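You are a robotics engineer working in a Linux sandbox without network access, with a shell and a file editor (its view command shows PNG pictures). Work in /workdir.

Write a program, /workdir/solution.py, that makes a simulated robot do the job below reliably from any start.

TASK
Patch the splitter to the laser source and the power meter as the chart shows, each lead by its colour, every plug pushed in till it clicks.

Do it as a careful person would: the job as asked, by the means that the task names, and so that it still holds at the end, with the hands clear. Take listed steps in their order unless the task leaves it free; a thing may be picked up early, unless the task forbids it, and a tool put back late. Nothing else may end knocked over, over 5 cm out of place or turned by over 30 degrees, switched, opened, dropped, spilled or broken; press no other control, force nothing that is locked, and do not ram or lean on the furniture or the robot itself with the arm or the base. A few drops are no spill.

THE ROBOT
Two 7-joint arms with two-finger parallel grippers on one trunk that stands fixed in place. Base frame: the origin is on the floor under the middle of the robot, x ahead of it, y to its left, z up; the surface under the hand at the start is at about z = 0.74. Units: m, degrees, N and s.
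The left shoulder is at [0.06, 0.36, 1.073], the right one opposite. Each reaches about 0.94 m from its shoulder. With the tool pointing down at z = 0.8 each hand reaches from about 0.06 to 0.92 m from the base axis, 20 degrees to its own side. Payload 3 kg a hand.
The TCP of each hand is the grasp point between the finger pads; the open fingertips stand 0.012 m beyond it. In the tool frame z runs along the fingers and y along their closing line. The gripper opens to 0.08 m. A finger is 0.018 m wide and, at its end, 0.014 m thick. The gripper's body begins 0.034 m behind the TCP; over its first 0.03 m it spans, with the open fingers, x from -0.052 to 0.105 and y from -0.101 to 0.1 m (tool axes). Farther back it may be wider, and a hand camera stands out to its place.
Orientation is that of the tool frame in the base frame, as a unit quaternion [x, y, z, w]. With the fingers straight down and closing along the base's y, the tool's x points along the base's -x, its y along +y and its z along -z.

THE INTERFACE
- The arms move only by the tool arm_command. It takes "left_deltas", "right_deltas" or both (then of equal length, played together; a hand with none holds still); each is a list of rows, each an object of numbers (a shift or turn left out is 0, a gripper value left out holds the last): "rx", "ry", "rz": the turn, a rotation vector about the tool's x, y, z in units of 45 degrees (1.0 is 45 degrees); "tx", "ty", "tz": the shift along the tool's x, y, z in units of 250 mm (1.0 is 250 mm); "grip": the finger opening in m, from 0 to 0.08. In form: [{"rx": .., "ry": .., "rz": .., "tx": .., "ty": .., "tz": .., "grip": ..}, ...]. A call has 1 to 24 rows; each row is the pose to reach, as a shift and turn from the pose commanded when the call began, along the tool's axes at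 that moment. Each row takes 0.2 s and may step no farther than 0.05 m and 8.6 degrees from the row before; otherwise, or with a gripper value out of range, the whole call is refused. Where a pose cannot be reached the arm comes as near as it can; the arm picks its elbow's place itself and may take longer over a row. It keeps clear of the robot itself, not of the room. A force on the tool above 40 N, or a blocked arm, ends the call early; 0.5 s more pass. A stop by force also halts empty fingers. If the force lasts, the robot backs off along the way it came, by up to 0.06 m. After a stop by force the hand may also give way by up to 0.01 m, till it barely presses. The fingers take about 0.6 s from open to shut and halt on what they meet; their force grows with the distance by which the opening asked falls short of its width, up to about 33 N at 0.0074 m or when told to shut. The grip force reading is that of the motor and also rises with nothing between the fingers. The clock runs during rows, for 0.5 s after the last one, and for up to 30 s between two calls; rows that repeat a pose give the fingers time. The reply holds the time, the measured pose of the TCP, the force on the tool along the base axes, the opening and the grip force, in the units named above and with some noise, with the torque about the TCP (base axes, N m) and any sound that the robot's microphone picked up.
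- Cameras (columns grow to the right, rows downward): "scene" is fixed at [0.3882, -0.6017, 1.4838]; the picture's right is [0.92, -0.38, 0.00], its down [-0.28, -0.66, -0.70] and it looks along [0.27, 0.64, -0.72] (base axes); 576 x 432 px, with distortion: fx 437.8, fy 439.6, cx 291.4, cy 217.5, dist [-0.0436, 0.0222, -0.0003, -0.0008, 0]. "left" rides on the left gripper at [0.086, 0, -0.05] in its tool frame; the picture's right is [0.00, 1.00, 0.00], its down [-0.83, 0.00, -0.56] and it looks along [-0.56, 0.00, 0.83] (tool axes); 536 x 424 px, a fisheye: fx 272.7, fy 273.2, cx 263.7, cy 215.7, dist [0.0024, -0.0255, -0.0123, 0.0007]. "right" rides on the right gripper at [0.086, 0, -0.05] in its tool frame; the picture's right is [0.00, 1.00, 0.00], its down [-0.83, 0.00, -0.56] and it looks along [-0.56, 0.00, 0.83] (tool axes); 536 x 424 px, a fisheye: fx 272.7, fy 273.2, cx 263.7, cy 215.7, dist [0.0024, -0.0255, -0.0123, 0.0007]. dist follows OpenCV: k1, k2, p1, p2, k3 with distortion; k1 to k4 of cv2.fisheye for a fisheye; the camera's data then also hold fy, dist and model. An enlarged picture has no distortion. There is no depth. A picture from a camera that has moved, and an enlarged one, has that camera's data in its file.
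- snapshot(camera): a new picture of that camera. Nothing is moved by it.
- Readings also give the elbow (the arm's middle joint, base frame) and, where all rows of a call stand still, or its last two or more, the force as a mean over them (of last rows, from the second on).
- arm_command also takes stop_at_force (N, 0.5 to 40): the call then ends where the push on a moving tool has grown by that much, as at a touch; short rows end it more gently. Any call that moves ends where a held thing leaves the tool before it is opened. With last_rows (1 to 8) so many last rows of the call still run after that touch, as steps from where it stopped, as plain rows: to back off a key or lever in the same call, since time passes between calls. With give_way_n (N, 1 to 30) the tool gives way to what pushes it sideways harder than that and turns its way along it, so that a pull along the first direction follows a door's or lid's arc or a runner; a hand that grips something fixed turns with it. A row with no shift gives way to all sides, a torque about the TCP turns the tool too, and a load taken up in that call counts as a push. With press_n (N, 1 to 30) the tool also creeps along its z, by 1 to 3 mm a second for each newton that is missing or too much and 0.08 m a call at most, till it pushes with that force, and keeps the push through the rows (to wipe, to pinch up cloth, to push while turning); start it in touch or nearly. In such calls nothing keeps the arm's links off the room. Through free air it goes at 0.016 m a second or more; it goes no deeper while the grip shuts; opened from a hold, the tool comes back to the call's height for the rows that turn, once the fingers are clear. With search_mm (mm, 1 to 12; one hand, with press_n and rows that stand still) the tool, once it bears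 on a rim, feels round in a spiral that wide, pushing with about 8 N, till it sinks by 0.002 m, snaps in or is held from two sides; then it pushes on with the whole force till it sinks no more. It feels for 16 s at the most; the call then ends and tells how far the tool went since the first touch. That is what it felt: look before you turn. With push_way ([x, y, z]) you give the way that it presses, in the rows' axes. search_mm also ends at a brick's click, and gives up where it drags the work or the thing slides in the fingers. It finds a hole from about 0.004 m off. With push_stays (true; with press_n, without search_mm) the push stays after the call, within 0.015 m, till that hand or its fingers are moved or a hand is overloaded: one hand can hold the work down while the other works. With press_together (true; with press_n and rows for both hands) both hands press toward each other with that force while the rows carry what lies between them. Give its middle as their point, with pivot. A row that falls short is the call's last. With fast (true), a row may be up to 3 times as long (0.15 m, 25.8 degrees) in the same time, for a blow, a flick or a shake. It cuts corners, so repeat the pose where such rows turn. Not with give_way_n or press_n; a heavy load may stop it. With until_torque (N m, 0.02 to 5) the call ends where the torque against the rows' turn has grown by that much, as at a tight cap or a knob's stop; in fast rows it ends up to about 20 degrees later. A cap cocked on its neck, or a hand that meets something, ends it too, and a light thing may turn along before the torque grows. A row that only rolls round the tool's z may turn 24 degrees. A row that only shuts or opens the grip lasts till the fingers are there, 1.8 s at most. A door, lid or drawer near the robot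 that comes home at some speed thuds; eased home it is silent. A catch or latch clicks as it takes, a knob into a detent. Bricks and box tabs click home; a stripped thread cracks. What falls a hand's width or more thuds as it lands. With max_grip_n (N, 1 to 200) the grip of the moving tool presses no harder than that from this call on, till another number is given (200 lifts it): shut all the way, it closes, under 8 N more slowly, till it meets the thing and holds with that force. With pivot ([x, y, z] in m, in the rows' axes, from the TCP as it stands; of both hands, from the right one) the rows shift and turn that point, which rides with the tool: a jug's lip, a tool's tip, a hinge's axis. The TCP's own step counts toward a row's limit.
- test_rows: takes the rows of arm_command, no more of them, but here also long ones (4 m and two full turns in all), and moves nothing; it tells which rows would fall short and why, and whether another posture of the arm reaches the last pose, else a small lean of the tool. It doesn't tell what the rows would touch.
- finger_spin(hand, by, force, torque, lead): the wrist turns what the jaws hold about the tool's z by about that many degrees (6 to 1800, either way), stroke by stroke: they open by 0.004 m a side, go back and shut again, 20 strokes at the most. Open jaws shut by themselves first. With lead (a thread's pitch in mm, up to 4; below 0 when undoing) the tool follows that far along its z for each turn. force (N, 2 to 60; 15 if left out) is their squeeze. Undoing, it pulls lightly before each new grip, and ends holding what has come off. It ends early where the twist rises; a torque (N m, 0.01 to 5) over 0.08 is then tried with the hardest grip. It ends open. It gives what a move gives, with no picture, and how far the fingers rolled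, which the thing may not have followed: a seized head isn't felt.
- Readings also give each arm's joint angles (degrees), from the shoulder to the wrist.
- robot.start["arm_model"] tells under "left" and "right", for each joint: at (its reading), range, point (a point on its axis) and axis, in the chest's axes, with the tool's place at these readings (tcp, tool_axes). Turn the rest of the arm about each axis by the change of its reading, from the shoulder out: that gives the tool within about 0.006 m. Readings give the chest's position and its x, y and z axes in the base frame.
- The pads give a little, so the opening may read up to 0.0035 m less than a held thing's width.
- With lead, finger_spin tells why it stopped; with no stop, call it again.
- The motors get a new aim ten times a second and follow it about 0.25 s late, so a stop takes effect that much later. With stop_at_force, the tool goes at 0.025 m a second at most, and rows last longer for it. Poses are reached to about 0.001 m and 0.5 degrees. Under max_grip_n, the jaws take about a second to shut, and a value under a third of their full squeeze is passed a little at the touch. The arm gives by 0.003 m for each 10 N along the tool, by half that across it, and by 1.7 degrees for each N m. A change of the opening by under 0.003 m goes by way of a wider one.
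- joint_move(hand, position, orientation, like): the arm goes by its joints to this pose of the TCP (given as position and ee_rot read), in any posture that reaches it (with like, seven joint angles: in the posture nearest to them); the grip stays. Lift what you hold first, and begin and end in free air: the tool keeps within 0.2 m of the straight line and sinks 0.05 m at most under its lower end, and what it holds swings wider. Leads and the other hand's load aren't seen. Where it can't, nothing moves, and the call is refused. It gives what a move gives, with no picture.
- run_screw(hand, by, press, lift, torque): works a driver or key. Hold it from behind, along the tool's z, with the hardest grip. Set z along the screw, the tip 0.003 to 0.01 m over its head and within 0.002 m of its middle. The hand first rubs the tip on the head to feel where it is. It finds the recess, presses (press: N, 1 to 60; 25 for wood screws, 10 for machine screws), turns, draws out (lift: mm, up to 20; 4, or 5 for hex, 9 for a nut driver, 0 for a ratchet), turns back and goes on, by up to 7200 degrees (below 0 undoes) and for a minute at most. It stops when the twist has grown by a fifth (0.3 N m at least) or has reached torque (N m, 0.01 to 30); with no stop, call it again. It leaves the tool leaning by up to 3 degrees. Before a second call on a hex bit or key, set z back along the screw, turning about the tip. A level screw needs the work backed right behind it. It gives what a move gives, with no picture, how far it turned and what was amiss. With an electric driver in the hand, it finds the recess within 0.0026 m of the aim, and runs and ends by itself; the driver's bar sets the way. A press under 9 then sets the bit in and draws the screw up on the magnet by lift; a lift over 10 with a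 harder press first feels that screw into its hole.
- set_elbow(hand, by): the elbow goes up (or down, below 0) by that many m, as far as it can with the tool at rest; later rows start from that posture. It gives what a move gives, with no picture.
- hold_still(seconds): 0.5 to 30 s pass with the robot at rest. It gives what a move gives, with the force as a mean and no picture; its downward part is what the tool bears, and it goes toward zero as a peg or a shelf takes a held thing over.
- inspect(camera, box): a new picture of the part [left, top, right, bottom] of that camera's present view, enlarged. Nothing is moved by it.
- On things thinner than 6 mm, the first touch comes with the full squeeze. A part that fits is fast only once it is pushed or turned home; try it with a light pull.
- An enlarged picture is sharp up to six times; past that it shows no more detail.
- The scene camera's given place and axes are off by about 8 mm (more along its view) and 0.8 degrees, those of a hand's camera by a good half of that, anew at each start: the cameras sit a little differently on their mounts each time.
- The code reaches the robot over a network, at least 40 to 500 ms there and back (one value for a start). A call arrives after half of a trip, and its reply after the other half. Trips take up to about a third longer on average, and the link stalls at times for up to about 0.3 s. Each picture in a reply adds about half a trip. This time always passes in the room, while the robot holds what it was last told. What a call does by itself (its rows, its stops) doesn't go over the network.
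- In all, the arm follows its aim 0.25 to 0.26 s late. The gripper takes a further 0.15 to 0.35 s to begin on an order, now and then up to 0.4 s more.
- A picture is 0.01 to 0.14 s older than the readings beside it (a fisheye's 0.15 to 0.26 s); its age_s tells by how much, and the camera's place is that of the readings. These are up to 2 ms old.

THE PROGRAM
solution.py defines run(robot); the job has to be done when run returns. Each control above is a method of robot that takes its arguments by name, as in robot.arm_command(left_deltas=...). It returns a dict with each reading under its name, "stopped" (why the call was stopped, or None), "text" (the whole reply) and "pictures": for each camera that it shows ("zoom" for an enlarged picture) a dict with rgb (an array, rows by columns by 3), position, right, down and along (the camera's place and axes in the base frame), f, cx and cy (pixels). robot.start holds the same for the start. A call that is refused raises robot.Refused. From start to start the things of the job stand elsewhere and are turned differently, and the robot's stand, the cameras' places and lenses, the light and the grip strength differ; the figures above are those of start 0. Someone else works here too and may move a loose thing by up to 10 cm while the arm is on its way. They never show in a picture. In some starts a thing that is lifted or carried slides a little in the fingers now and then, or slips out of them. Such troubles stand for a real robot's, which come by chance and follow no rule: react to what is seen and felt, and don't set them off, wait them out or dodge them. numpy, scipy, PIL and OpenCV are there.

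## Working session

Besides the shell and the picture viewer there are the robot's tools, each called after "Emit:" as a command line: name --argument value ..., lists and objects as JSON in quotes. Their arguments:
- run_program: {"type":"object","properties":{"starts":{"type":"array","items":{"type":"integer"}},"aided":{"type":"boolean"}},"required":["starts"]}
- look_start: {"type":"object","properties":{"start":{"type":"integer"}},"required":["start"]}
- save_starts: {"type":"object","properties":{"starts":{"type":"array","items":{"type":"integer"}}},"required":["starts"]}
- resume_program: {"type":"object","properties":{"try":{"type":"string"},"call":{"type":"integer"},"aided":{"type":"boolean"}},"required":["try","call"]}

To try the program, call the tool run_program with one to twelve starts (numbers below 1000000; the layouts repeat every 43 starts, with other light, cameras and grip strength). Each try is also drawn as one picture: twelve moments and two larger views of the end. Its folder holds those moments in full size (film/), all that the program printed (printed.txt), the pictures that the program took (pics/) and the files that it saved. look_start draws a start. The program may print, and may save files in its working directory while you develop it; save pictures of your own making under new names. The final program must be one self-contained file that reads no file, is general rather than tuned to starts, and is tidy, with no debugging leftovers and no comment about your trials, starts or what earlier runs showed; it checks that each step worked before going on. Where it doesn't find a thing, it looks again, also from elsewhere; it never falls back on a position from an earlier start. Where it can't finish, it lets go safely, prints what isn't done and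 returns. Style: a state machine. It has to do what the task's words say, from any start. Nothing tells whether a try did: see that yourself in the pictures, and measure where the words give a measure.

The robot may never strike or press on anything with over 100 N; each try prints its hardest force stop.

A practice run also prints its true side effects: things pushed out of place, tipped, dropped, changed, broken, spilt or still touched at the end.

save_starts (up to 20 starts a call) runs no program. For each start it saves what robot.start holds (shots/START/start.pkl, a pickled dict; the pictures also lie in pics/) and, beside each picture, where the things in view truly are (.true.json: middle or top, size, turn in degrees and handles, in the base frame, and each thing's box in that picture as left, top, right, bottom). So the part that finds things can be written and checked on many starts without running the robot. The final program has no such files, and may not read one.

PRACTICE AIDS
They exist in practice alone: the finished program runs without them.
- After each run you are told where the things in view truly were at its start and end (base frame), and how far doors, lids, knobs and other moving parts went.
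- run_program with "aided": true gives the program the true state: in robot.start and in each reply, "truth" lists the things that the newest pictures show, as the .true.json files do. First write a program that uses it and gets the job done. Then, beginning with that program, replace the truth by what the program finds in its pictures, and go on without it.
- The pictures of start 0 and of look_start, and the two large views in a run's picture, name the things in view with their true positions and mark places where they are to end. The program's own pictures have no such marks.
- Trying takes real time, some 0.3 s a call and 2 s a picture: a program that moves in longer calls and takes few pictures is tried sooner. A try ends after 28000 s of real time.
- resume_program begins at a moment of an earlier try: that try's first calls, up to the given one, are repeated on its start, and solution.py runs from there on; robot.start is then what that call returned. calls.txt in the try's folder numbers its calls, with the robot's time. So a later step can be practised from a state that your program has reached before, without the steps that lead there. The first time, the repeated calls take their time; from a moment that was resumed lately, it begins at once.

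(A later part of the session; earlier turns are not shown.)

Emit:
run_program --starts '[154,160,152,147,149,131,135,136,138,140,141,143]'

```text
start 154: the program ran to its end; ended at 1120 s after 669 calls; force stops 0; side effects: none; picture: runs/029_start154/film.png
truly, at the start (base frame, m): yellow test lead middle [0.584, 0.195, 0.742]; yellow plug middle [0.686, 0.274, 0.744], turned -65.0 degrees; yellow plug middle [0.71, 0.223, 0.744], turned -65.0 degrees; blue test lead middle [0.542, -0.245, 0.742]; blue plug middle [0.666, -0.211, 0.744], turned -87.0 degrees; blue plug middle [0.669, -0.267, 0.744], turned -87.0 degrees; orange test lead middle [0.561, 0.029, 0.742]; orange plug middle [0.689, 0.041, 0.744], turned -97.0 degrees; orange plug middle [0.682, -0.014, 0.744], turned -97.0 degrees; green test lead middle [0.607, -0.326, 0.742]; green plug middle [0.737, -0.314, 0.744], turned -124.0 degrees; green plug middle [0.706, -0.361, 0.744], turned -124.0 degrees; red test lead middle [0.591, -0.094, 0.742]; red plug middle [0.72, -0.098, 0.744], turned -104.0 degrees; red plug middle [0.706, -0.152, 0.744], turned -104.0 degrees; laser source middle [0.838, 0.205, 0.792], turned -99.0 degrees
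truly, at the end (base frame, m): yellow test lead middle [0.642, 0.151, 0.761]; yellow plug middle [0.754, 0.218, 0.782], turned -99.0 degrees; yellow plug middle [0.776, 0.084, 0.783], turned -89.0 degrees; blue test lead middle [0.657, -0.088, 0.759]; blue plug middle [0.777, 0.024, 0.782], turned -89.0 degrees; blue plug middle [0.773, -0.2, 0.782], turned -89.0 degrees; orange test lead middle [0.659, -0.127, 0.76]; orange plug middle [0.779, -0.016, 0.782], turned -89.0 degrees; orange plug middle [0.774, -0.24, 0.782], turned -89.0 degrees; green test lead middle [0.659, -0.184, 0.762]; green plug middle [0.778, -0.056, 0.782], turned -89.0 degrees; green plug middle [0.774, -0.28, 0.782], turned -89.0 degrees; red test lead middle [0.659, -0.208, 0.759]; red plug middle [0.779, -0.096, 0.782], turned -89.0 degrees; red plug middle [0.774, -0.32, 0.782], turned -89.0 degrees; laser source middle [0.838, 0.205, 0.792], turned -99.0 degrees
All five leads are patched; every plug clicked and is seen to be home.
began 04:47:41 real 1542 cpu 110 calls 669

start 160: the program ran to its end; ended at 1141 s after 680 calls; force stops 0; side effects: none; picture: runs/029_start160/film.png
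truly, at the start (base frame, m): yellow test lead middle [0.538, 0.189, 0.742]; yellow plug middle [0.662, 0.226, 0.744], turned -86.0 degrees; yellow plug middle [0.666, 0.17, 0.744], turned -86.0 degrees; blue test lead middle [0.58, -0.211, 0.743]; blue plug middle [0.726, -0.218, 0.744], turned -97.0 degrees; blue plug middle [0.678, -0.252, 0.744], turned -99.0 degrees; orange test lead middle [0.582, -0.027, 0.742]; orange plug middle [0.703, 0.015, 0.744], turned -83.0 degrees; orange plug middle [0.71, -0.04, 0.744], turned -83.0 degrees; green test lead middle [0.529, -0.447, 0.742]; green plug middle [0.629, -0.365, 0.744], turned -63.0 degrees; green plug middle [0.654, -0.415, 0.744], turned -63.0 degrees; red test lead middle [0.564, -0.153, 0.742]; red plug middle [0.676, -0.091, 0.744], turned -74.0 degrees; red plug middle [0.693, -0.144, 0.744], turned -74.0 degrees; laser source middle [0.836, 0.147, 0.792], turned -89.0 degrees
truly, at the end (base frame, m): yellow test lead middle [0.639, 0.082, 0.76]; yellow plug middle [0.751, 0.145, 0.782], turned -89.0 degrees; yellow plug middle [0.776, 0.033, 0.782], turned -95.0 degrees; blue test lead middle [0.648, -0.137, 0.76]; blue plug middle [0.771, -0.027, 0.782], turned -94.0 degrees; blue plug middle [0.759, -0.259, 0.782], turned -93.0 degrees; orange test lead middle [0.646, -0.178, 0.761]; orange plug middle [0.769, -0.067, 0.782], turned -94.0 degrees; orange plug middle [0.758, -0.299, 0.782], turned -93.0 degrees; green test lead middle [0.643, -0.218, 0.761]; green plug middle [0.765, -0.107, 0.782], turned -94.0 degrees; green plug middle [0.755, -0.339, 0.782], turned -93.0 degrees; red test lead middle [0.642, -0.254, 0.759]; red plug middle [0.763, -0.147, 0.782], turned -94.0 degrees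; red plug middle [0.753, -0.379, 0.782], turned -93.0 degrees; power meter middle [0.84, -0.323, 0.792], turned -93.0 degrees
All five leads are patched; every plug clicked and is seen to be home.
began 04:47:17 real 1539 cpu 105 calls 680

start 152: the program ran to its end; ended at 1246 s after 800 calls; force stops 0; side effects: none; picture: runs/029_start152/film.png
truly, at the start (base frame, m): yellow test lead middle [0.587, 0.24, 0.742]; yellow plug middle [0.691, 0.316, 0.744], turned -66.0 degrees; yellow plug middle [0.714, 0.265, 0.744], turned -66.0 degrees; blue test lead middle [0.535, -0.062, 0.742]; blue plug middle [0.662, -0.08, 0.744], turned -111.0 degrees; blue plug middle [0.643, -0.132, 0.744], turned -111.0 degrees; orange test lead middle [0.614, 0.078, 0.742]; orange plug middle [0.694, 0.18, 0.744], turned -54.0 degrees; orange plug middle [0.729, 0.136, 0.744], turned -54.0 degrees; green test lead middle [0.579, -0.24, 0.742]; green plug middle [0.7, -0.286, 0.744], turned -123.0 degrees; green plug middle [0.669, -0.333, 0.744], turned -123.0 degrees; red test lead middle [0.618, 0.047, 0.742]; red plug middle [0.748, 0.04, 0.744], turned -106.0 degrees; red plug middle [0.731, -0.015, 0.744], turned -103.0 degrees; power meter middle [0.845, -0.179, 0.792], turned -98.0 degrees
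truly, at the end (base frame, m): yellow test lead middle [0.642, 0.251, 0.76]; yellow plug middle [0.754, 0.317, 0.782], turned -97.0 degrees; yellow plug middle [0.777, 0.186, 0.782], turned -91.0 degrees; blue test lead middle [0.656, 0.014, 0.76]; blue plug middle [0.778, 0.125, 0.782], turned -89.0 degrees; blue plug middle [0.77, -0.108, 0.782], turned -99.0 degrees; orange test lead middle [0.654, -0.025, 0.761]; orange plug middle [0.779, 0.085, 0.782], turned -90.0 degrees; orange plug middle [0.764, -0.148, 0.782], turned -99.0 degrees; green test lead middle [0.649, -0.062, 0.762]; green plug middle [0.776, 0.045, 0.782], turned -90.0 degrees; green plug middle [0.758, -0.188, 0.782], turned -98.0 degrees; red test lead middle [0.648, -0.098, 0.759]; red plug middle [0.778, 0.005, 0.782], turned -90.0 degrees; red plug middle [0.752, -0.227, 0.782], turned -99.0 degrees; laser source middle [0.838, 0.307, 0.792], turned -97.0 degrees
ALIGN: the green plug lies badly in the fingers
All five leads are patched; every plug clicked and is seen to be home.
began 04:47:17 real 1822 cpu 127 calls 800

start 147: the program ran to its end; ended at 1166 s after 692 calls; force stops 0; side effects: none; picture: runs/029_start147/film.png
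truly, at the start (base frame, m): yellow test lead middle [0.616, 0.26, 0.742]; yellow plug middle [0.736, 0.308, 0.744], turned -80.0 degrees; yellow plug middle [0.745, 0.253, 0.744], turned -80.0 degrees; blue test lead middle [0.526, -0.086, 0.742]; blue plug middle [0.656, -0.06, 0.744], turned -93.0 degrees; blue plug middle [0.647, -0.122, 0.744], turned -95.0 degrees; orange test lead middle [0.525, 0.16, 0.742]; orange plug middle [0.654, 0.163, 0.744], turned -101.0 degrees; orange plug middle [0.643, 0.108, 0.744], turned -101.0 degrees; green test lead middle [0.499, -0.223, 0.742]; green plug middle [0.628, -0.215, 0.744], turned -99.0 degrees; green plug middle [0.619, -0.27, 0.744], turned -99.0 degrees; red test lead middle [0.621, 0.003, 0.742]; red plug middle [0.732, 0.072, 0.744], turned -71.0 degrees; red plug middle [0.748, 0.017, 0.744], turned -71.0 degrees; power meter middle [0.841, -0.169, 0.792], turned -85.0 degrees
truly, at the end (base frame, m): yellow test lead middle [0.654, 0.254, 0.76]; yellow plug middle [0.778, 0.31, 0.782], turned -90.0 degrees; yellow plug middle [0.778, 0.185, 0.782], turned -90.0 degrees; blue test lead middle [0.65, 0.007, 0.758]; blue plug middle [0.777, 0.125, 0.782], turned -90.0 degrees; blue plug middle [0.75, -0.117, 0.782], turned -85.0 degrees; orange test lead middle [0.653, -0.034, 0.76]; orange plug middle [0.778, 0.085, 0.782], turned -90.0 degrees; orange plug middle [0.755, -0.156, 0.782], turned -85.0 degrees; green test lead middle [0.653, -0.075, 0.761]; green plug middle [0.778, 0.045, 0.782], turned -90.0 degrees; green plug middle [0.76, -0.196, 0.782], turned -85.0 degrees; red test lead middle [0.655, -0.116, 0.759]; red plug middle [0.776, 0.005, 0.782], turned -90.0 degrees; red plug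 middle [0.763, -0.236, 0.782], turned -85.0 degrees; laser source middle [0.862, 0.31, 0.792], turned -90.0 degrees
All five leads are patched; every plug clicked and is seen to be home.
began 04:48:08 real 1520 cpu 113 calls 692

start 149: the program ran to its end; ended at 1093 s after 673 calls; force stops 0; side effects: none; picture: runs/029_start149/film.png
truly, at the start (base frame, m): yellow test lead middle [0.519, 0.344, 0.742]; yellow plug middle [0.646, 0.366, 0.744], turned -93.0 degrees; yellow plug middle [0.644, 0.31, 0.744], turned -93.0 degrees; blue test lead middle [0.595, -0.128, 0.742]; blue plug middle [0.719, -0.091, 0.744], turned -86.0 degrees; blue plug middle [0.723, -0.147, 0.744], turned -86.0 degrees; orange test lead middle [0.545, 0.145, 0.742]; orange plug middle [0.673, 0.159, 0.744], turned -96.0 degrees; orange plug middle [0.667, 0.103, 0.744], turned -96.0 degrees; green test lead middle [0.579, -0.266, 0.742]; green plug middle [0.708, -0.275, 0.744], turned -106.0 degrees; green plug middle [0.692, -0.329, 0.744], turned -106.0 degrees; red test lead middle [0.618, 0.042, 0.742]; red plug middle [0.745, 0.064, 0.744], turned -93.0 degrees; red plug middle [0.742, 0.008, 0.744], turned -93.0 degrees; power meter middle [0.849, -0.181, 0.792], turned -97.0 degrees
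truly, at the end (base frame, m): yellow test lead middle [0.639, 0.24, 0.76]; yellow plug middle [0.749, 0.312, 0.782], turned -89.0 degrees; yellow plug middle [0.777, 0.185, 0.782], turned -90.0 degrees; blue test lead middle [0.658, 0.014, 0.76]; blue plug middle [0.779, 0.125, 0.782], turned -90.0 degrees; blue plug middle [0.773, -0.11, 0.782], turned -97.0 degrees; orange test lead middle [0.656, -0.025, 0.76]; orange plug middle [0.777, 0.085, 0.782], turned -90.0 degrees; orange plug middle [0.769, -0.15, 0.782], turned -98.0 degrees; green test lead middle [0.653, -0.066, 0.762]; green plug middle [0.777, 0.045, 0.782], turned -90.0 degrees; green plug middle [0.764, -0.19, 0.782], turned -97.0 degrees; red test lead middle [0.651, -0.103, 0.759]; red plug middle [0.777, 0.005, 0.782], turned -90.0 degrees; red plug middle [0.757, -0.229, 0.782], turned -97.0 degrees; laser source middle [0.834, 0.313, 0.792], turned -89.0 degrees
All five leads are patched; every plug clicked and is seen to be home.
began 04:47:43 real 1465 cpu 108 calls 673

start 131: the program ran to its end; ended at 1179 s after 732 calls; force stops 2, the hardest at 40 N; side effects: none; picture: runs/029_start131/film.png
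truly, at the start (base frame, m): yellow test lead middle [0.542, 0.245, 0.742]; yellow plug middle [0.67, 0.225, 0.744], turned -111.0 degrees; yellow plug middle [0.649, 0.173, 0.744], turned -111.0 degrees; blue test lead middle [0.593, -0.226, 0.742]; blue plug middle [0.721, -0.246, 0.744], turned -111.0 degrees; blue plug middle [0.7, -0.298, 0.744], turned -111.0 degrees; orange test lead middle [0.581, 0.109, 0.742]; orange plug middle [0.71, 0.102, 0.744], turned -106.0 degrees; orange plug middle [0.694, 0.048, 0.744], turned -106.0 degrees; green test lead middle [0.609, -0.47, 0.742]; green plug middle [0.732, -0.429, 0.744], turned -84.0 degrees; green plug middle [0.738, -0.485, 0.744], turned -84.0 degrees; red test lead middle [0.559, -0.12, 0.742]; red plug middle [0.687, -0.117, 0.744], turned -100.0 degrees; red plug middle [0.678, -0.163, 0.744], turned -100.0 degrees; power meter middle [0.845, -0.327, 0.792], turned -91.0 degrees
truly, at the end (base frame, m): yellow test lead middle [0.641, 0.079, 0.76]; yellow plug middle [0.753, 0.145, 0.782], turned -88.0 degrees; yellow plug middle [0.777, 0.035, 0.782], turned -90.0 degrees; blue test lead middle [0.654, -0.142, 0.759]; blue plug middle [0.777, -0.025, 0.782], turned -90.0 degrees; blue plug middle [0.76, -0.266, 0.782], turned -91.0 degrees; orange test lead middle [0.654, -0.18, 0.761]; orange plug middle [0.779, -0.065, 0.782], turned -90.0 degrees; orange plug middle [0.761, -0.306, 0.782], turned -91.0 degrees; green test lead middle [0.652, -0.224, 0.761]; green plug middle [0.776, -0.105, 0.782], turned -90.0 degrees; green plug middle [0.76, -0.346, 0.782], turned -90.0 degrees; red test lead middle [0.653, -0.262, 0.759]; red plug middle [0.777, -0.145, 0.782], turned -90.0 degrees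; red plug middle [0.761, -0.386, 0.782], turned -91.0 degrees; power meter middle [0.845, -0.327, 0.792], turned -91.0 degrees
All five leads are patched; every plug clicked and is seen to be home.
began 04:48:09 real 1582 cpu 116 calls 732

start 135: the program ran to its end; ended at 1183 s after 689 calls; force stops 0; side effects: none; picture: runs/029_start135/film.png
truly, at the start (base frame, m): yellow test lead middle [0.602, 0.189, 0.742]; yellow plug middle [0.731, 0.198, 0.744], turned -99.0 degrees; yellow plug middle [0.722, 0.143, 0.744], turned -99.0 degrees; blue test lead middle [0.601, -0.251, 0.742]; blue plug middle [0.713, -0.186, 0.744], turned -72.0 degrees; blue plug middle [0.73, -0.239, 0.744], turned -72.0 degrees; orange test lead middle [0.56, 0.021, 0.742]; orange plug middle [0.668, 0.091, 0.744], turned -69.0 degrees; orange plug middle [0.688, 0.039, 0.744], turned -69.0 degrees; green test lead middle [0.597, -0.426, 0.742]; green plug middle [0.707, -0.358, 0.744], turned -71.0 degrees; green plug middle [0.725, -0.411, 0.744], turned -71.0 degrees; red test lead middle [0.588, -0.009, 0.742]; red plug middle [0.72, -0.026, 0.744], turned -110.0 degrees; red plug middle [0.693, -0.078, 0.744], turned -105.0 degrees; laser source middle [0.854, 0.154, 0.792], turned -90.0 degrees
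truly, at the end (base frame, m): yellow test lead middle [0.634, 0.106, 0.759]; yellow plug middle [0.768, 0.154, 0.782], turned -90.0 degrees; yellow plug middle [0.746, 0.034, 0.782], turned -89.0 degrees; blue test lead middle [0.646, -0.137, 0.759]; blue plug middle [0.749, -0.026, 0.782], turned -89.0 degrees; blue plug middle [0.778, -0.249, 0.782], turned -93.0 degrees; orange test lead middle [0.644, -0.179, 0.761]; orange plug middle [0.749, -0.066, 0.782], turned -89.0 degrees; orange plug middle [0.776, -0.289, 0.782], turned -93.0 degrees; green test lead middle [0.642, -0.222, 0.761]; green plug middle [0.749, -0.106, 0.782], turned -89.0 degrees; green plug middle [0.772, -0.328, 0.782], turned -93.0 degrees; red test lead middle [0.643, -0.261, 0.759]; red plug middle [0.751, -0.146, 0.782], turned -89.0 degrees; red plug middle [0.771, -0.368, 0.782], turned -93.0 degrees; power meter middle [0.858, -0.313, 0.792], turned -93.0 degrees
All five leads are patched; every plug clicked and is seen to be home.
began 04:48:08 real 1521 cpu 107 calls 689

start 136: the program ran to its end; ended at 1205 s after 728 calls; force stops 1, the hardest at 48 N; side effects: none; picture: runs/029_start136/film.png
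truly, at the start (base frame, m): yellow test lead middle [0.583, 0.194, 0.742]; yellow plug middle [0.709, 0.225, 0.744], turned -89.0 degrees; yellow plug middle [0.71, 0.169, 0.744], turned -89.0 degrees; blue test lead middle [0.575, -0.164, 0.742]; blue plug middle [0.693, -0.215, 0.744], turned -126.0 degrees; blue plug middle [0.66, -0.261, 0.744], turned -126.0 degrees; orange test lead middle [0.523, 0.003, 0.743]; orange plug middle [0.653, 0.029, 0.744], turned -93.0 degrees; orange plug middle [0.645, -0.03, 0.744], turned -88.0 degrees; green test lead middle [0.544, -0.444, 0.742]; green plug middle [0.665, -0.398, 0.744], turned -82.0 degrees; green plug middle [0.673, -0.454, 0.744], turned -82.0 degrees; red test lead middle [0.538, -0.106, 0.743]; red plug middle [0.666, -0.093, 0.744], turned -96.0 degrees; red plug middle [0.661, -0.148, 0.744], turned -96.0 degrees; laser source middle [0.851, 0.152, 0.792], turned -87.0 degrees
truly, at the end (base frame, m): yellow test lead middle [0.649, 0.096, 0.761]; yellow plug middle [0.777, 0.154, 0.782], turned -90.0 degrees; yellow plug middle [0.77, 0.039, 0.782], turned -92.0 degrees; blue test lead middle [0.649, -0.137, 0.759]; blue plug middle [0.77, -0.022, 0.782], turned -91.0 degrees; blue plug middle [0.76, -0.26, 0.782], turned -91.0 degrees; orange test lead middle [0.648, -0.181, 0.761]; orange plug middle [0.769, -0.062, 0.782], turned -91.0 degrees; orange plug middle [0.761, -0.3, 0.782], turned -91.0 degrees; green test lead middle [0.646, -0.219, 0.761]; green plug middle [0.767, -0.101, 0.782], turned -91.0 degrees; green plug middle [0.759, -0.34, 0.782], turned -92.0 degrees; red test lead middle [0.647, -0.26, 0.759]; red plug middle [0.766, -0.142, 0.782], turned -91.0 degrees;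 red plug middle [0.758, -0.38, 0.782], turned -91.0 degrees; power meter middle [0.844, -0.322, 0.792], turned -91.0 degrees
ALIGN: the left hand was stopped on its way
All five leads are patched; every plug clicked and is seen to be home.
began 04:47:17 real 1665 cpu 122 calls 728

start 138: the program ran to its end; ended at 986 s after 657 calls; force stops 0; side effects: none; picture: runs/029_start138/film.png
truly, at the start (base frame, m): yellow test lead middle [0.533, 0.222, 0.742]; yellow plug middle [0.659, 0.249, 0.744], turned -90.0 degrees; yellow plug middle [0.659, 0.193, 0.744], turned -90.0 degrees; blue test lead middle [0.558, -0.269, 0.742]; blue plug middle [0.658, -0.188, 0.744], turned -66.0 degrees; blue plug middle [0.685, -0.238, 0.744], turned -65.0 degrees; orange test lead middle [0.611, 0.048, 0.742]; orange plug middle [0.73, 0.098, 0.744], turned -80.0 degrees; orange plug middle [0.74, 0.043, 0.744], turned -80.0 degrees; green test lead middle [0.549, -0.327, 0.742]; green plug middle [0.678, -0.316, 0.744], turned -95.0 degrees; green plug middle [0.671, -0.371, 0.744], turned -96.0 degrees; red test lead middle [0.61, -0.116, 0.742]; red plug middle [0.73, -0.068, 0.744], turned -81.0 degrees; red plug middle [0.739, -0.123, 0.744], turned -81.0 degrees; laser source middle [0.837, 0.222, 0.792], turned -86.0 degrees
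truly, at the end (base frame, m): yellow test lead middle [0.642, 0.141, 0.76]; yellow plug middle [0.754, 0.217, 0.782], turned -87.0 degrees; yellow plug middle [0.778, 0.085, 0.782], turned -91.0 degrees; blue test lead middle [0.661, -0.093, 0.759]; blue plug middle [0.776, 0.025, 0.782], turned -90.0 degrees; blue plug middle [0.776, -0.218, 0.782], turned -93.0 degrees; orange test lead middle [0.66, -0.132, 0.761]; orange plug middle [0.778, -0.015, 0.782], turned -90.0 degrees; orange plug middle [0.774, -0.258, 0.782], turned -93.0 degrees; green test lead middle [0.659, -0.173, 0.761]; green plug middle [0.778, -0.055, 0.782], turned -90.0 degrees; green plug middle [0.772, -0.298, 0.782], turned -93.0 degrees; red test lead middle [0.659, -0.214, 0.759]; red plug middle [0.778, -0.095, 0.782], turned -90.0 degrees; red plug middle [0.771, -0.338, 0.782], turned -93.0 degrees; laser source middle [0.837, 0.222, 0.792], turned -86.0 degrees
All five leads are patched; every plug clicked and is seen to be home.
began 04:47:17 real 1414 cpu 110 calls 657

start 140: the program ran to its end; ended at 1125 s after 720 calls; force stops 1, the hardest at 40 N; side effects: none; picture: runs/029_start140/film.png
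truly, at the start (base frame, m): yellow test lead middle [0.527, 0.155, 0.742]; yellow plug middle [0.637, 0.223, 0.744], turned -71.0 degrees; yellow plug middle [0.655, 0.171, 0.744], turned -71.0 degrees; blue test lead middle [0.564, -0.236, 0.742]; blue plug middle [0.673, -0.167, 0.744], turned -72.0 degrees; blue plug middle [0.692, -0.22, 0.744], turned -71.0 degrees; orange test lead middle [0.573, 0.125, 0.743]; orange plug middle [0.698, 0.135, 0.744], turned -95.0 degrees; orange plug middle [0.698, 0.083, 0.744], turned -101.0 degrees; green test lead middle [0.543, -0.265, 0.743]; green plug middle [0.66, -0.322, 0.744], turned -128.0 degrees; green plug middle [0.624, -0.365, 0.744], turned -128.0 degrees; red test lead middle [0.596, 0.019, 0.742]; red plug middle [0.72, -0.017, 0.744], turned -118.0 degrees; red plug middle [0.693, -0.066, 0.744], turned -118.0 degrees; laser source middle [0.838, 0.212, 0.792], turned -79.0 degrees
truly, at the end (base frame, m): yellow test lead middle [0.636, 0.139, 0.76]; yellow plug middle [0.755, 0.196, 0.782], turned -79.0 degrees; yellow plug middle [0.765, 0.082, 0.782], turned -94.0 degrees; blue test lead middle [0.642, -0.087, 0.76]; blue plug middle [0.761, 0.022, 0.782], turned -94.0 degrees; blue plug middle [0.749, -0.216, 0.783], turned -86.0 degrees; orange test lead middle [0.64, -0.135, 0.759]; orange plug middle [0.757, -0.018, 0.782], turned -94.0 degrees; orange plug middle [0.753, -0.256, 0.782], turned -86.0 degrees; green test lead middle [0.64, -0.173, 0.76]; green plug middle [0.755, -0.058, 0.782], turned -94.0 degrees; green plug middle [0.755, -0.296, 0.782], turned -86.0 degrees; red test lead middle [0.641, -0.214, 0.759]; red plug middle [0.752, -0.098, 0.782], turned -94.0 degrees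; red plug middle [0.757, -0.336, 0.782], turned -86.0 degrees; laser source middle [0.838, 0.212, 0.792], turned -79.0 degrees
LIFT: the fingers missed the blue lead
LIFT: the fingers missed the blue lead
LIFT: the fingers missed the blue lead
LIFT: the fingers missed the blue lead
All five leads are patched; every plug clicked and is seen to be home.
began 04:48:07 real 1510 cpu 132 calls 720

start 141: the program ran to its end; ended at 1025 s after 659 calls; force stops 0; side effects: none; picture: runs/029_start141/film.png
truly, at the start (base frame, m): yellow test lead middle [0.575, 0.265, 0.742]; yellow plug middle [0.703, 0.245, 0.744], turned -111.0 degrees; yellow plug middle [0.682, 0.193, 0.744], turned -111.0 degrees; blue test lead middle [0.612, -0.316, 0.742]; blue plug middle [0.733, -0.271, 0.744], turned -82.0 degrees; blue plug middle [0.741, -0.326, 0.744], turned -82.0 degrees; orange test lead middle [0.554, 0.078, 0.742]; orange plug middle [0.683, 0.086, 0.744], turned -99.0 degrees; orange plug middle [0.674, 0.031, 0.744], turned -99.0 degrees; green test lead middle [0.573, -0.384, 0.742]; green plug middle [0.701, -0.396, 0.744], turned -108.0 degrees; green plug middle [0.684, -0.449, 0.744], turned -108.0 degrees; red test lead middle [0.558, -0.13, 0.742]; red plug middle [0.686, -0.12, 0.744], turned -98.0 degrees; red plug middle [0.678, -0.176, 0.744], turned -98.0 degrees; laser source middle [0.841, 0.158, 0.792], turned -92.0 degrees
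truly, at the end (base frame, m): yellow test lead middle [0.627, 0.102, 0.76]; yellow plug middle [0.756, 0.161, 0.782], turned -92.0 degrees; yellow plug middle [0.747, 0.028, 0.782], turned -89.0 degrees; blue test lead middle [0.645, -0.155, 0.76]; blue plug middle [0.749, -0.032, 0.782], turned -89.0 degrees; blue plug middle [0.776, -0.26, 0.782], turned -90.0 degrees; orange test lead middle [0.645, -0.195, 0.761]; orange plug middle [0.749, -0.072, 0.782], turned -88.0 degrees; orange plug middle [0.776, -0.3, 0.782], turned -90.0 degrees; green test lead middle [0.646, -0.234, 0.761]; green plug middle [0.75, -0.112, 0.782], turned -89.0 degrees; green plug middle [0.777, -0.34, 0.782], turned -90.0 degrees; red test lead middle [0.648, -0.272, 0.759]; red plug middle [0.752, -0.152, 0.782], turned -89.0 degrees; red plug middle [0.778, -0.38, 0.782], turned -90.0 degrees; power meter middle [0.862, -0.32, 0.792], turned -90.0 degrees
All five leads are patched; every plug clicked and is seen to be home.
began 04:47:41 real 1389 cpu 104 calls 659

start 143: the program ran to its end; ended at 1050 s after 654 calls; force stops 0; side effects: none; picture: runs/029_start143/film.png
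truly, at the start (base frame, m): yellow test lead middle [0.549, 0.173, 0.742]; yellow plug middle [0.653, 0.249, 0.744], turned -66.0 degrees; yellow plug middle [0.677, 0.198, 0.744], turned -67.0 degrees; blue test lead middle [0.538, -0.237, 0.742]; blue plug middle [0.63, -0.146, 0.744], turned -58.0 degrees; blue plug middle [0.66, -0.194, 0.744], turned -58.0 degrees; orange test lead middle [0.55, 0.105, 0.742]; orange plug middle [0.678, 0.12, 0.744], turned -96.0 degrees; orange plug middle [0.672, 0.064, 0.744], turned -96.0 degrees; green test lead middle [0.624, -0.351, 0.742]; green plug middle [0.741, -0.298, 0.744], turned -78.0 degrees; green plug middle [0.753, -0.352, 0.744], turned -78.0 degrees; red test lead middle [0.61, -0.03, 0.742]; red plug middle [0.736, -0.057, 0.744], turned -115.0 degrees; red plug middle [0.713, -0.108, 0.744], turned -115.0 degrees; laser source middle [0.846, 0.249, 0.792], turned -93.0 degrees
truly, at the end (base frame, m): yellow test lead middle [0.64, 0.197, 0.76]; yellow plug middle [0.762, 0.254, 0.782], turned -94.0 degrees; yellow plug middle [0.765, 0.127, 0.782], turned -87.0 degrees; blue test lead middle [0.656, -0.048, 0.76]; blue plug middle [0.77, 0.067, 0.782], turned -87.0 degrees; blue plug middle [0.779, -0.16, 0.782], turned -90.0 degrees; orange test lead middle [0.656, -0.089, 0.761]; orange plug middle [0.771, 0.027, 0.782], turned -87.0 degrees; orange plug middle [0.778, -0.2, 0.782], turned -90.0 degrees; green test lead middle [0.657, -0.131, 0.761]; green plug middle [0.773, -0.013, 0.782], turned -87.0 degrees; green plug middle [0.778, -0.24, 0.782], turned -90.0 degrees; red test lead middle [0.659, -0.17, 0.759]; red plug middle [0.777, -0.053, 0.782], turned -87.0 degrees; red plug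 middle [0.776, -0.28, 0.782], turned -90.0 degrees; laser source middle [0.846, 0.249, 0.792], turned -93.0 degrees
All five leads are patched; every plug clicked and is seen to be home.
began 04:47:42 real 1432 cpu 107 calls 654
```

```bash
cd /workdir && ls && wc -l src/*.py && cat q7.py && python3 q7.py 029_start131 029_start136 029_start140
```

```text
ba0.py
dev.py
e1.py
e2.py
e3.py
e4.py
e5.py
e6.py
e7.py
e8.py
e9.py
ed.py
exp.py
geo.py
last.py
mont.py
off.py
pics
pk.py
q1.py
q10.py
q11.py
q12.py
q13.py
q14.py
q15.py
q16.py
q17.py
q18.py
q19.py
q2.py
q20.py
q21.py
q22.py
q23.py
q24.py
q3.py
q30.py
q31.py
q32.py
q4.py
q40.py
q41.py
q42.py
q43.py
q44.py
q5.py
q6.py
q7.py
q8.py
q9.py
rep.py
resume.py
runs
seq.py
shots
solution.py
src
start0
stats.py
t1.py
t10.py
t11.py
t12.py
t13.py
t14.py
t15.py
t16.py
t2.py
t3.py
t4.py
t5.py
t6.py
t7.py
t8.py
t9.py
tmp
top.py
xlib.py
   59 src/a_head.py
  174 src/b_geom.py
  238 src/c_sockets.py
  239 src/d_plugs.py
   70 src/e_chart.py
  199 src/f_arms.py
  139 src/g_grips.py
  608 src/h_job.py
 1726 total
from off import *
for run in sys.argv[1:]:
    L,N=load(run); last=None
    for i,(n,k,r) in enumerate(L):
        s=r.get('stops so far')
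        if s!=last and s: print(run,i,n,s,(r['stopped'] or '')[:90],{a:b for a,b in k.items() if 'deltas' not in a}, r['left_position'],r['right_position']); last=s
029_start131 134 arm_command 1, the hardest at 40 N stopped in row 9 (right hand): the force on the tool passed its limit at 40 N (the reading {'stop_at_force': 3} [0.6006, 0.3212, 1.0313] [0.5365, -0.2936, 0.7545]
029_start131 378 arm_command 2, the hardest at 40 N stopped in row 6 (right hand): the force on the tool passed its limit at 40 N (the reading {'stop_at_force': 3} [0.5994, 0.3217, 1.0292] [0.5293, -0.2234, 0.7545]
029_start136 583 arm_command 1, the hardest at 48 N stopped in row 9 (left hand): the force on the tool passed its limit at 48 N (the readings {} [0.7788, 0.1639, 0.8322] [0.6, -0.3999, 1.0288]
029_start140 484 arm_command 1, the hardest at 40 N stopped in row 1 (right hand): the force on the tool passed its limit at 40 N (the reading {} [0.6008, 0.3179, 1.0308] [0.3373, -0.1372, 0.7527]
```

```bash
cd /workdir && cat src/a_head.py src/f_arms.py src/g_grips.py
```

```text
"""Patch a splitter to a laser source and a power meter as the wall chart shows.

A state machine finds the instruments, calibrates the hand cameras on their sockets and reads
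the chart. Then it takes one lead at a time: it lifts the lead clear of the others and spreads
it out on a bare place, and for each of its ends picks the plug, lines it up with its socket by
sight, pushes it in till it clicks and sees that it stays. After any trouble it puts down what
it holds and looks the bench over again. Units are m, degrees and N, in the robot's base frame.
"""
import itertools
from collections import Counter
from dataclasses import dataclass, field, replace
from enum import Enum, auto

import cv2
import numpy as np
from scipy.optimize import least_squares, linear_sum_assignment
from scipy.spatial.transform import Rotation

MM = 0.001
UP = np.array([0.0, 0.0, 1.0])
HANDS = ("left", "right")
SIDE = {"left": 1.0, "right": -1.0}
BENCH_Z = 0.74
WALL_X = 0.98

# A socket is a blue flange round a square mouth (half sizes), at a fixed height over the bench.
SOCKET_HEIGHT = 42.0 * MM
MOUTH = (5.8 * MM, 5.0 * MM)
FLANGE = (11.7 * MM, 6.85 * MM)
# How far behind the mouth the flange's outline is seen: where a side of it shows, and where not.
FLANGE_DEPTHS = (2.0 * MM, 0.3 * MM)

# A plug along its axis, from its middle: tip, nose, blue grip, coloured body, boot.
TIP, NOSE_END, GRIP_END, BODY_END, BOOT_END = MM * np.array([29.0, 18.5, 5.7, -7.5, -28.0])
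PLUG_TOP = 3.5 * MM
PLUG_HEIGHT = 7.4 * MM
BOOT_RADII = (2.05 * MM, 3.6 * MM)
# A lead's cable from boot to boot; laid in a U, its bend is LOOP_LENGTH behind the plugs' middles.
CABLE_LENGTH, LOOP_LENGTH = 0.42, 0.205
# Ranges of hue: the leads' colours, and the lighter blue of every plug's front part.
LEAD_HUES = {"red": (-15, 9), "orange": (9, 31), "yellow": (31, 65), "green": (105, 165),
             "blue": (216, 245)}
FRONT_HUES = (200, 216)

# The tool leans back by TILT to hold a plug, which then lies GRIP_DROP under the TCP.
# Where another box stands out beside the socket, it leans farther to keep its body clear.
TILT, STEEP_TILT = 20.0, 25.0
GRIP_DROP = 10.0 * MM
# The fingers open no wider than this to let go, so that they stay clear of the neighbouring plugs.
OPENING = 18 * MM
SHOULDER = (0.06, 0.36)
EASY_POSTURE = [0.0, 10.0, 0.0, 120.0, 0.0, 50.0, 0.0]
TRIES_PER_SOCKET = 8
LIFTS_PER_LEAD = 7
MOST_STALLS = 12
# Free plugs wait this far from the boxes, clear of the leads that hang between the sockets.
WAITING_DISTANCE = 0.27
# The way of the hand that spreads a hanging lead: ahead of and over the place for the lead's bend.
SPREADING_ARC = ((0.255, 0.285), (0.185, 0.225), (0.075, 0.13), (0.0, 0.005))


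# --------------------------------------------------------------------------- arms and cameras

class Trouble(Exception):
    """A step did not work; the text says why."""


class Camera:
    """A hand camera: its given mount on the tool, the error of that, and its lens."""

    def __init__(self, picture):
        self.lens = picture
        self.gain = grey_gain(picture["rgb"], grey_gain(picture["rgb"], np.ones(3), 0.4), 0.15)
        self.error = np.zeros(6)
        self.socket_z = BENCH_Z + SOCKET_HEIGHT
        self.offsets, self.turns = [], []

    def note_mount(self, picture, position, axes):
        """Average the given mount over the pictures: the joints' play differs between them."""
        given = np.array([picture["right"], picture["down"], picture["along"]]).T
        self.offsets.append(axes.T @ (picture["position"] - position))
        self.turns.append(axes.T @ given)
        self.offset = np.mean(self.offsets, axis=0)
        self.axes = Rotation.from_matrix(self.turns).mean().as_matrix()

    def true_offset(self):
        return self.offset + self.axes @ self.error[:3]

    def window(self, points, position, axes):
        """The part of the fisheye picture that holds these points."""
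        local = ((np.asarray(points) - position) @ axes - self.true_offset()) @ self.axes
        radius = np.maximum(np.hypot(local[:, 0], local[:, 1]), 1e-9)
        angle = np.minimum(np.arctan2(radius, local[:, 2]), 1.1)
        bent = angle * np.polyval([*self.lens["dist"][::-1], 1.0], angle ** 2)
        pixels = local[:, :2] * (bent / radius)[:, None] * self.lens["f"]
        pixels += [self.lens["cx"], self.lens["cy"]]
        size = np.array(self.lens["rgb"].shape[1::-1])
        middle = np.clip((pixels.min(0) + pixels.max(0)) / 2, 40, size - 40)
        low = np.maximum(np.minimum(pixels.min(0), middle - 36), 0)
        high = np.minimum(np.maximum(pixels.max(0), middle + 36), size - 1)
        return [int(v) for v in (*low, *high)]


class Arm:
    """What is known of one arm: its commanded pose, its last readings and its camera."""

    def __init__(self, name, start):
        self.name = name
        self.read(start)
        self.position, self.axes = self.measured_position, self.measured_axes
        self.camera = Camera(start["pictures"][name])
        self.camera.note_mount(start["pictures"][name], self.position, self.axes)

    def read(self, reply):
        self.measured_position = np.array(reply[self.name + "_position"])
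        self.measured_axes = Rotation.from_quat(reply[self.name + "_ee_rot"]).as_matrix()
        self.force = np.array(reply[self.name + "_contact_force"])
        self.gap = reply[self.name + "_finger_gap"]
        self.joints = reply[self.name + "_joint angles"]

    def pose(self):
        return self.measured_position, self.measured_axes

    def path(self, waypoints, step, gentle):
        """Poses no more than a row apart, from the commanded pose through the waypoints.

        A gentle path starts and ends each leg softly, so that what hangs from the hand doesn't swing.
        """
        poses, (position, axes) = [], (self.position, self.axes)
        for goal, goal_axes in waypoints:
            turn = Rotation.from_matrix(axes.T @ goal_axes).as_rotvec()
            count = max(np.linalg.norm(goal - position) / step,
                        np.degrees(np.linalg.norm(turn)) / np.clip(step * 250, 3, 8), 1)
            shares = np.linspace(0, 1, int(np.ceil(max(1.6 * count, 23) if gentle else count - 1e-6)) + 1)[1:]
            for share in np.sin(shares * np.pi / 2) ** 2 if gentle else shares:
                poses.append((position + share * (goal - position),
                              axes @ Rotation.from_rotvec(share * turn).as_matrix()))
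            poses.append(poses[-1])
            position, axes = poses[-1]
        return poses

    def row(self, position, axes):
        shift = self.axes.T @ (position - self.position) / 0.25
        turn = Rotation.from_matrix(self.axes.T @ axes).as_rotvec(degrees=True) / 45
        return dict(zip(("tx", "ty", "tz", "rx", "ry", "rz"), map(float, (*shift, *turn))))

    def arrived(self, pose, stopped):
        """Follow the commanded pose: it is the goal, or about the measured pose if that is far off."""
        slip = Rotation.from_matrix(pose[1].T @ self.measured_axes).as_rotvec()
        loaded = np.linalg.norm(self.force) > 2.5
        lost = stopped or (np.linalg.norm(self.measured_position - pose[0]) > 3 * MM and not loaded)
        share = 1.0 if lost else 0.0 if loaded else 0.25
        self.position = pose[0] + share * (self.measured_position - pose[0])
        self.axes = pose[1] @ Rotation.from_rotvec(share * slip).as_matrix()


class Rig:
    """The robot's controls, in terms of poses in the base frame."""

    def __init__(self, robot):
        self.robot = robot
        self.arms = {name: Arm(name, robot.start) for name in HANDS}
        self.clicks = 0
        self.touches = []
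        self.settled = True

    def take(self, reply):
        for arm in self.arms.values():
            arm.read(reply)
        self.clicks += any(word in str(reply.get("heard")) for word in ("snap", "click"))
        return reply

    def move(self, goals, step=0.04, gentle=False, grip=None, **options):
        """Move hands through their waypoints together; tell whether the move was stopped or fell short."""
        paths = {name: self.arms[name].path(waypoints, step, gentle) for name, waypoints in goals.items()}
        length = max(map(len, paths.values()))
        for first in range(0, length, 24):
            poses = {name: (path + path[-1:] * length)[first:min(first + 24, length)]
                     for name, path in paths.items()}
            rows = {name + "_deltas": [self.arms[name].row(*pose) for pose in part]
                    for name, part in poses.items()}
            for name, opening in (grip or {}).items():
                rows[name + "_deltas"][0]["grip"] = opening
            stopped = bool(self.take(self.robot.arm_command(**rows, **options))["stopped"])
            self.settled = False
            for name, part in poses.items():
                stopped |= np.linalg.norm(self.arms[name].measured_position - part[-1][0]) > 12 * MM
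            for name, part in poses.items():
                self.arms[name].arrived(part[-1], stopped)
            if stopped:
                return True
        return False

    def reaches(self, hand, poses):
        """Whether the hand could go through these poses, one after the other."""
        rows = [self.arms[hand].row(*pose) for pose in poses]
        return "fall short" not in self.robot.test_rows(**{hand + "_deltas": rows})["text"]

    def shift(self, hand, offset, **options):
        arm = self.arms[hand]
        return self.move({hand: [(arm.position + offset, arm.axes)]}, **options)

    def go(self, hand, *poses, **options):
        """Move so that the measured pose becomes each of these; a stop is trouble."""
        arm = self.arms[hand]
        lag = (arm.position - arm.measured_position, arm.measured_axes.T @ arm.axes)
        if self.move({hand: [(position + lag[0], axes @ lag[1]) for position, axes in poses]}, **options):
            raise Trouble(f"the {hand} hand was stopped on its way")

    def touch_down(self, hand, pose):
        """Go down to about this pose, to just over the bench; the first times its height is found by touch."""
        arm, drop = self.arms[hand], fingertip_drop(pose[1])
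        floor = min(self.touches) + drop + 0.6 * MM if len(self.touches) > 2 else pose[0][2] - 5 * MM
        for z, step in ((pose[0][2] + 2 * MM, 2 * MM), (floor, 0.45 * MM)):
            goal = np.array([*pose[0][:2], z]) + arm.position - arm.measured_position
            if self.move({hand: [(goal, pose[1])]}, step=step, stop_at_force=3):
                self.touches.append(arm.measured_position[2] - drop)
                self.shift(hand, 0.7 * MM * UP)
                return

    def feel_in(self, hand, way):
        """Press this way, feeling round for the hole if the tip bears on its rim."""
        arm = self.arms[hand]
        self.take(self.robot.arm_command(**{hand + "_deltas": [{}, {}]}, press_n=11, search_mm=5,
                                         push_way=(way @ arm.axes).tolist()))
        arm.position, arm.axes = arm.pose()
        self.settled = False

    def travel(self, goals, **options):
        """Move hands to poses in free air. An arm that falls short or has wound itself up goes by its joints."""
        stopped = self.move({hand: [pose] for hand, pose in goals.items()}, **options)
        for hand, (position, axes) in goals.items():
            arm = self.arms[hand]
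            if stopped or abs(arm.joints[2]) > 40:
                self.take(self.robot.joint_move(hand=hand, position=[0.64, *position[1:]], like=EASY_POSTURE,
                                                orientation=Rotation.from_matrix(axes).as_quat().tolist()))
                arm.position, arm.axes = arm.pose()
                self.move({hand: [(position, axes)]})

    def set_fingers(self, hand, opening):
        self.take(self.robot.arm_command(**{hand + "_deltas": [{"grip": opening}]}))
        self.settled = False

    def look(self, hand, points):
        """An enlarged picture round these points."""
        if not self.settled:
            self.take(self.robot.hold_still(seconds=0.5))
            self.settled = True
        arm = self.arms[hand]
        box = arm.camera.window(points, arm.measured_position, arm.measured_axes)
        picture = self.robot.inspect(camera=hand, box=box)["pictures"]["zoom"]
        arm.camera.note_mount(picture, arm.measured_position, arm.measured_axes)
        return View(picture, arm.camera)

    def view_pose(self, hand, target, distance, elevation, bearing, axes):
        """The tool's pose that sets the camera at this distance and angle from the target."""
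        eye = target - distance * frame(bearing, -elevation)[:, 0]
        return eye - axes @ self.arms[hand].camera.true_offset(), axes


# --------------------------------------------------------------------------- grips

# Where the fingers may hold a plug to push it home, along from its middle, and at what cost:
# held far back, it swivels between them when its tip meets the socket's rim.
HOLDS = {along * MM: cost for along, cost in (
    (1, 0.2), (-3, 0.0), (-7, 0.2), (-9, 0.4), (-11, 0.6), (-13, 1.1), (-15, 1.8), (-17, 3.2))}
# Ways to come down on a lead: how far askew to it, with what opening, at what cost.
APPROACHES = ((0, 18 * MM, 0.0), (0, 14 * MM, 0.7), (-10, 21 * MM, 0.3), (10, 21 * MM, 0.3),
              (-20, 25 * MM, 0.6), (20, 25 * MM, 0.6))


@dataclass
class Grip:
    """A way to take hold of a lead, with the TCP over a point that lies along from the plug's middle."""
    along: float
    point: np.ndarray
    yaw: float
    tilt: float
    opening: float
    fit_to_insert: bool
    cost: float

    def pose(self, bench, back=0.0):
        """The tool's pose with the fingertips on the bench, or drawn back from there."""
        axes = tool_axes(self.yaw, self.tilt)
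        return np.array([*self.point[:2], bench + fingertip_drop(axes)]) - back * axes[:, 2], axes


def hand_points(pose, opening):
    """Points on the outside of the gripper: its body, the block in front, the camera, the fingers."""
    half = opening / 2 / MM
    points = np.vstack([lattice([-17, 0, 17], np.linspace(-101, 101, 21), [-36]),
                        lattice([-26, 26], np.linspace(-101, 101, 21), [-62, -90]),
                        lattice([-52, -28], [-16, 0, 16], [-47, -65, -85]),
                        lattice([60, 80, 102], [-22, 0, 22], [-48, -75]),
                        lattice([-9, 9], [-half - 14, half + 14], [10, -10]),
                        lattice([-9, 9], [-half - 32, half + 32], [-25])])
    return pose[0] + points * MM @ pose[1].T


def pushing_pose(box, label, along, tilt=TILT):
    """Where the tool stands with a plug home in this socket, holding it so far along from its middle."""
    return box.socket(label) + frame(box.yaw) @ [along - NOSE_END, 0, GRIP_DROP], tool_axes(box.yaw, tilt)


def holds_for(box, label, boxes):
    """The tool's tilt, and the holds on the plug with their costs, that keep the wide hand off the other boxes."""
    for tilt in (TILT, STEEP_TILT):
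        clear = [along for along in HOLDS
                 if not any(other.encloses(hand_points(pushing_pose(box, label, along, tilt), 0.009), 2 * MM)
                            for other in boxes if other is not box)] or [min(HOLDS)]
        if max(clear) > -8 * MM:
            break
    least = min(HOLDS[along] for along in clear)
    return tilt, {along: HOLDS[along] - least for along in clear}


def places_to_hold(plug, holds):
    """Places on a plug and on its cable: (along, point, the lead's yaw there, cost)."""
    costs = {**HOLDS, 10 * MM: 0.3, 18 * MM: 0.7, **holds}
    places = [(along, plug.at(along), plug.yaw, cost) for along, cost in costs.items()]
    for count, (point, yaw) in enumerate(trace_cable(plug, 0.14)[1:], 2):
        places.append((BOOT_END - count * 10 * MM, point, yaw, 3.2 + 0.05 * count))
    return places


def places_on_loop(plug):
    """Places about half way along a free lead's cable."""
    return [(BOOT_END - count * 10 * MM, point, yaw, 0.5 * abs(count - CABLE_LENGTH / (20 * MM)))
            for count, (point, yaw) in enumerate(trace_cable(plug, CABLE_LENGTH / 2 + 0.05), 1) if count > 12]


def crowding(plug, grip):
    """What it costs that other things lie under the fingers, between them or close about them."""
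    half = grip.opening / 2 / MM
    spots = lattice(np.arange(-11, 13), np.arange(-half - 18, half + 18.1), [0]).reshape(24, -1, 3)
    points = grip.point + spots * MM @ frame(grip.yaw).T
    own = clutter(plug.view, points, set(LEAD_HUES) - {plug.colour})
    seen = clutter(plug.view, points) - own * (np.abs(spots[..., 1]) < half - 0.5) > 0.7
    seen = cv2.morphologyEx(seen.astype(np.float32), cv2.MORPH_OPEN, np.ones((2, 2)))  # drops the plug's seams
    touched = (np.abs(spots[..., 0] + 1) < 8) & (np.abs(spots[..., 1]) < half + 14.5)
    return 6 * ramp(seen[touched].sum(), 2, 10) + 1.5 * ramp(seen.sum(), 2, 30) + 10 * seen.mean()


def plan_grips(plug, places, boxes, bench, tried, lean=TILT, holds=()):
    """The grips that keep the hand off the boxes, best first; one that was tried before costs more.

    A grip is fit to insert the plug if it is one of the holds, from behind and with the given lean.
    """
    grips = []
    for along, point, lead_yaw, place_cost in places:
        for (skew, opening, risk), reverse, tilt in itertools.product(APPROACHES, (0, 180), (lean, 0.0)):
            yaw = wrap(lead_yaw + skew + reverse)
            direct = along in holds and tilt == lean and not reverse
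            if along < BOOT_END and tilt:
                continue
            cost = place_cost + risk + 2.8 * (not direct) + 0.3 * bool(reverse)
            grip = Grip(along, point, yaw, tilt, opening, direct, cost + 0.004 * abs(yaw))
            outside = np.vstack([hand_points(grip.pose(bench, back), opening) for back in (0, 0.025, 0.05)])
            if not any(box.encloses(outside, 5 * MM) for box in boxes):
                grip.cost += crowding(plug, grip)
                grip.cost += 2 * sum(np.linalg.norm((point - old.point)[:2]) < 8 * MM for old in tried)
                grips.append(grip)
    return sorted(grips, key=lambda grip: grip.cost)


def cover_ahead(plug, along):
    """How far to draw the plug back to get it out from under what lies on it ahead of the fingers."""
    stations = np.arange(max(along + 8 * MM, BOOT_END), TIP + 6 * MM, MM)
    points = np.array([plug.at(station) for station in stations])
    own = plug.view.sample(plug.view.paint[plug.colour], points) * (stations > GRIP_END + 3 * MM)
    covered = clutter(plug.view, points, ("front", plug.colour)) + own > 0.7
    return TIP - stations[covered].min() + 12 * MM if covered.sum() > 1 else 0.0


def places_to_spread(colour, views, xs, goal_y, tried):
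    """Places for the plugs of a lead that is spread out, best first: bare, far back, near the goal."""
    places = lattice(xs, goal_y + np.arange(-0.16, 0.161, 0.01), [BENCH_Z])
    patch = lattice(np.arange(-45, 44, 3), np.arange(-66, 67, 3), [0]) * MM
    crowded = np.max([clutter(view, places[:, None] + patch, (colour,)) for view in views], axis=0)
    cost = 60 * crowded.mean(1) + 8 * np.abs(places[:, 1] - goal_y) + 10 * np.abs(places[:, 0] - xs[0])
    for old in tried:
        cost += np.linalg.norm(places - old, axis=1) < 0.02
    return places[np.argsort(cost)]


def free_places(plug, views, boxes, anchor, goal_y):
    """Places on the bench to lay the plug, best first: bare, in its lead's reach, toward the goal."""
    nearest = min(box.front(0.03)[:, 0].min() for box in boxes)
    places = lattice(nearest - np.arange(0.10, 0.23, 0.015), np.arange(-0.42, 0.42, 0.015), [plug.centre[2]])
    patch = lattice(np.arange(-35, 40, 4), np.arange(-36, 37, 4), [0]) * MM
    crowded = np.max([clutter(view, places[:, None] + patch, (plug.colour,)) for view in views], axis=0)
    cost = (60 * crowded.mean(1) + 5 * np.linalg.norm(places - plug.centre, axis=1)
            + 8 * np.abs(places[:, 1] - goal_y))
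    if anchor is not None:
        cost += 200 * np.maximum(np.linalg.norm(places - anchor, axis=1) - 0.3, 0)
    return places[np.argsort(cost)]
```

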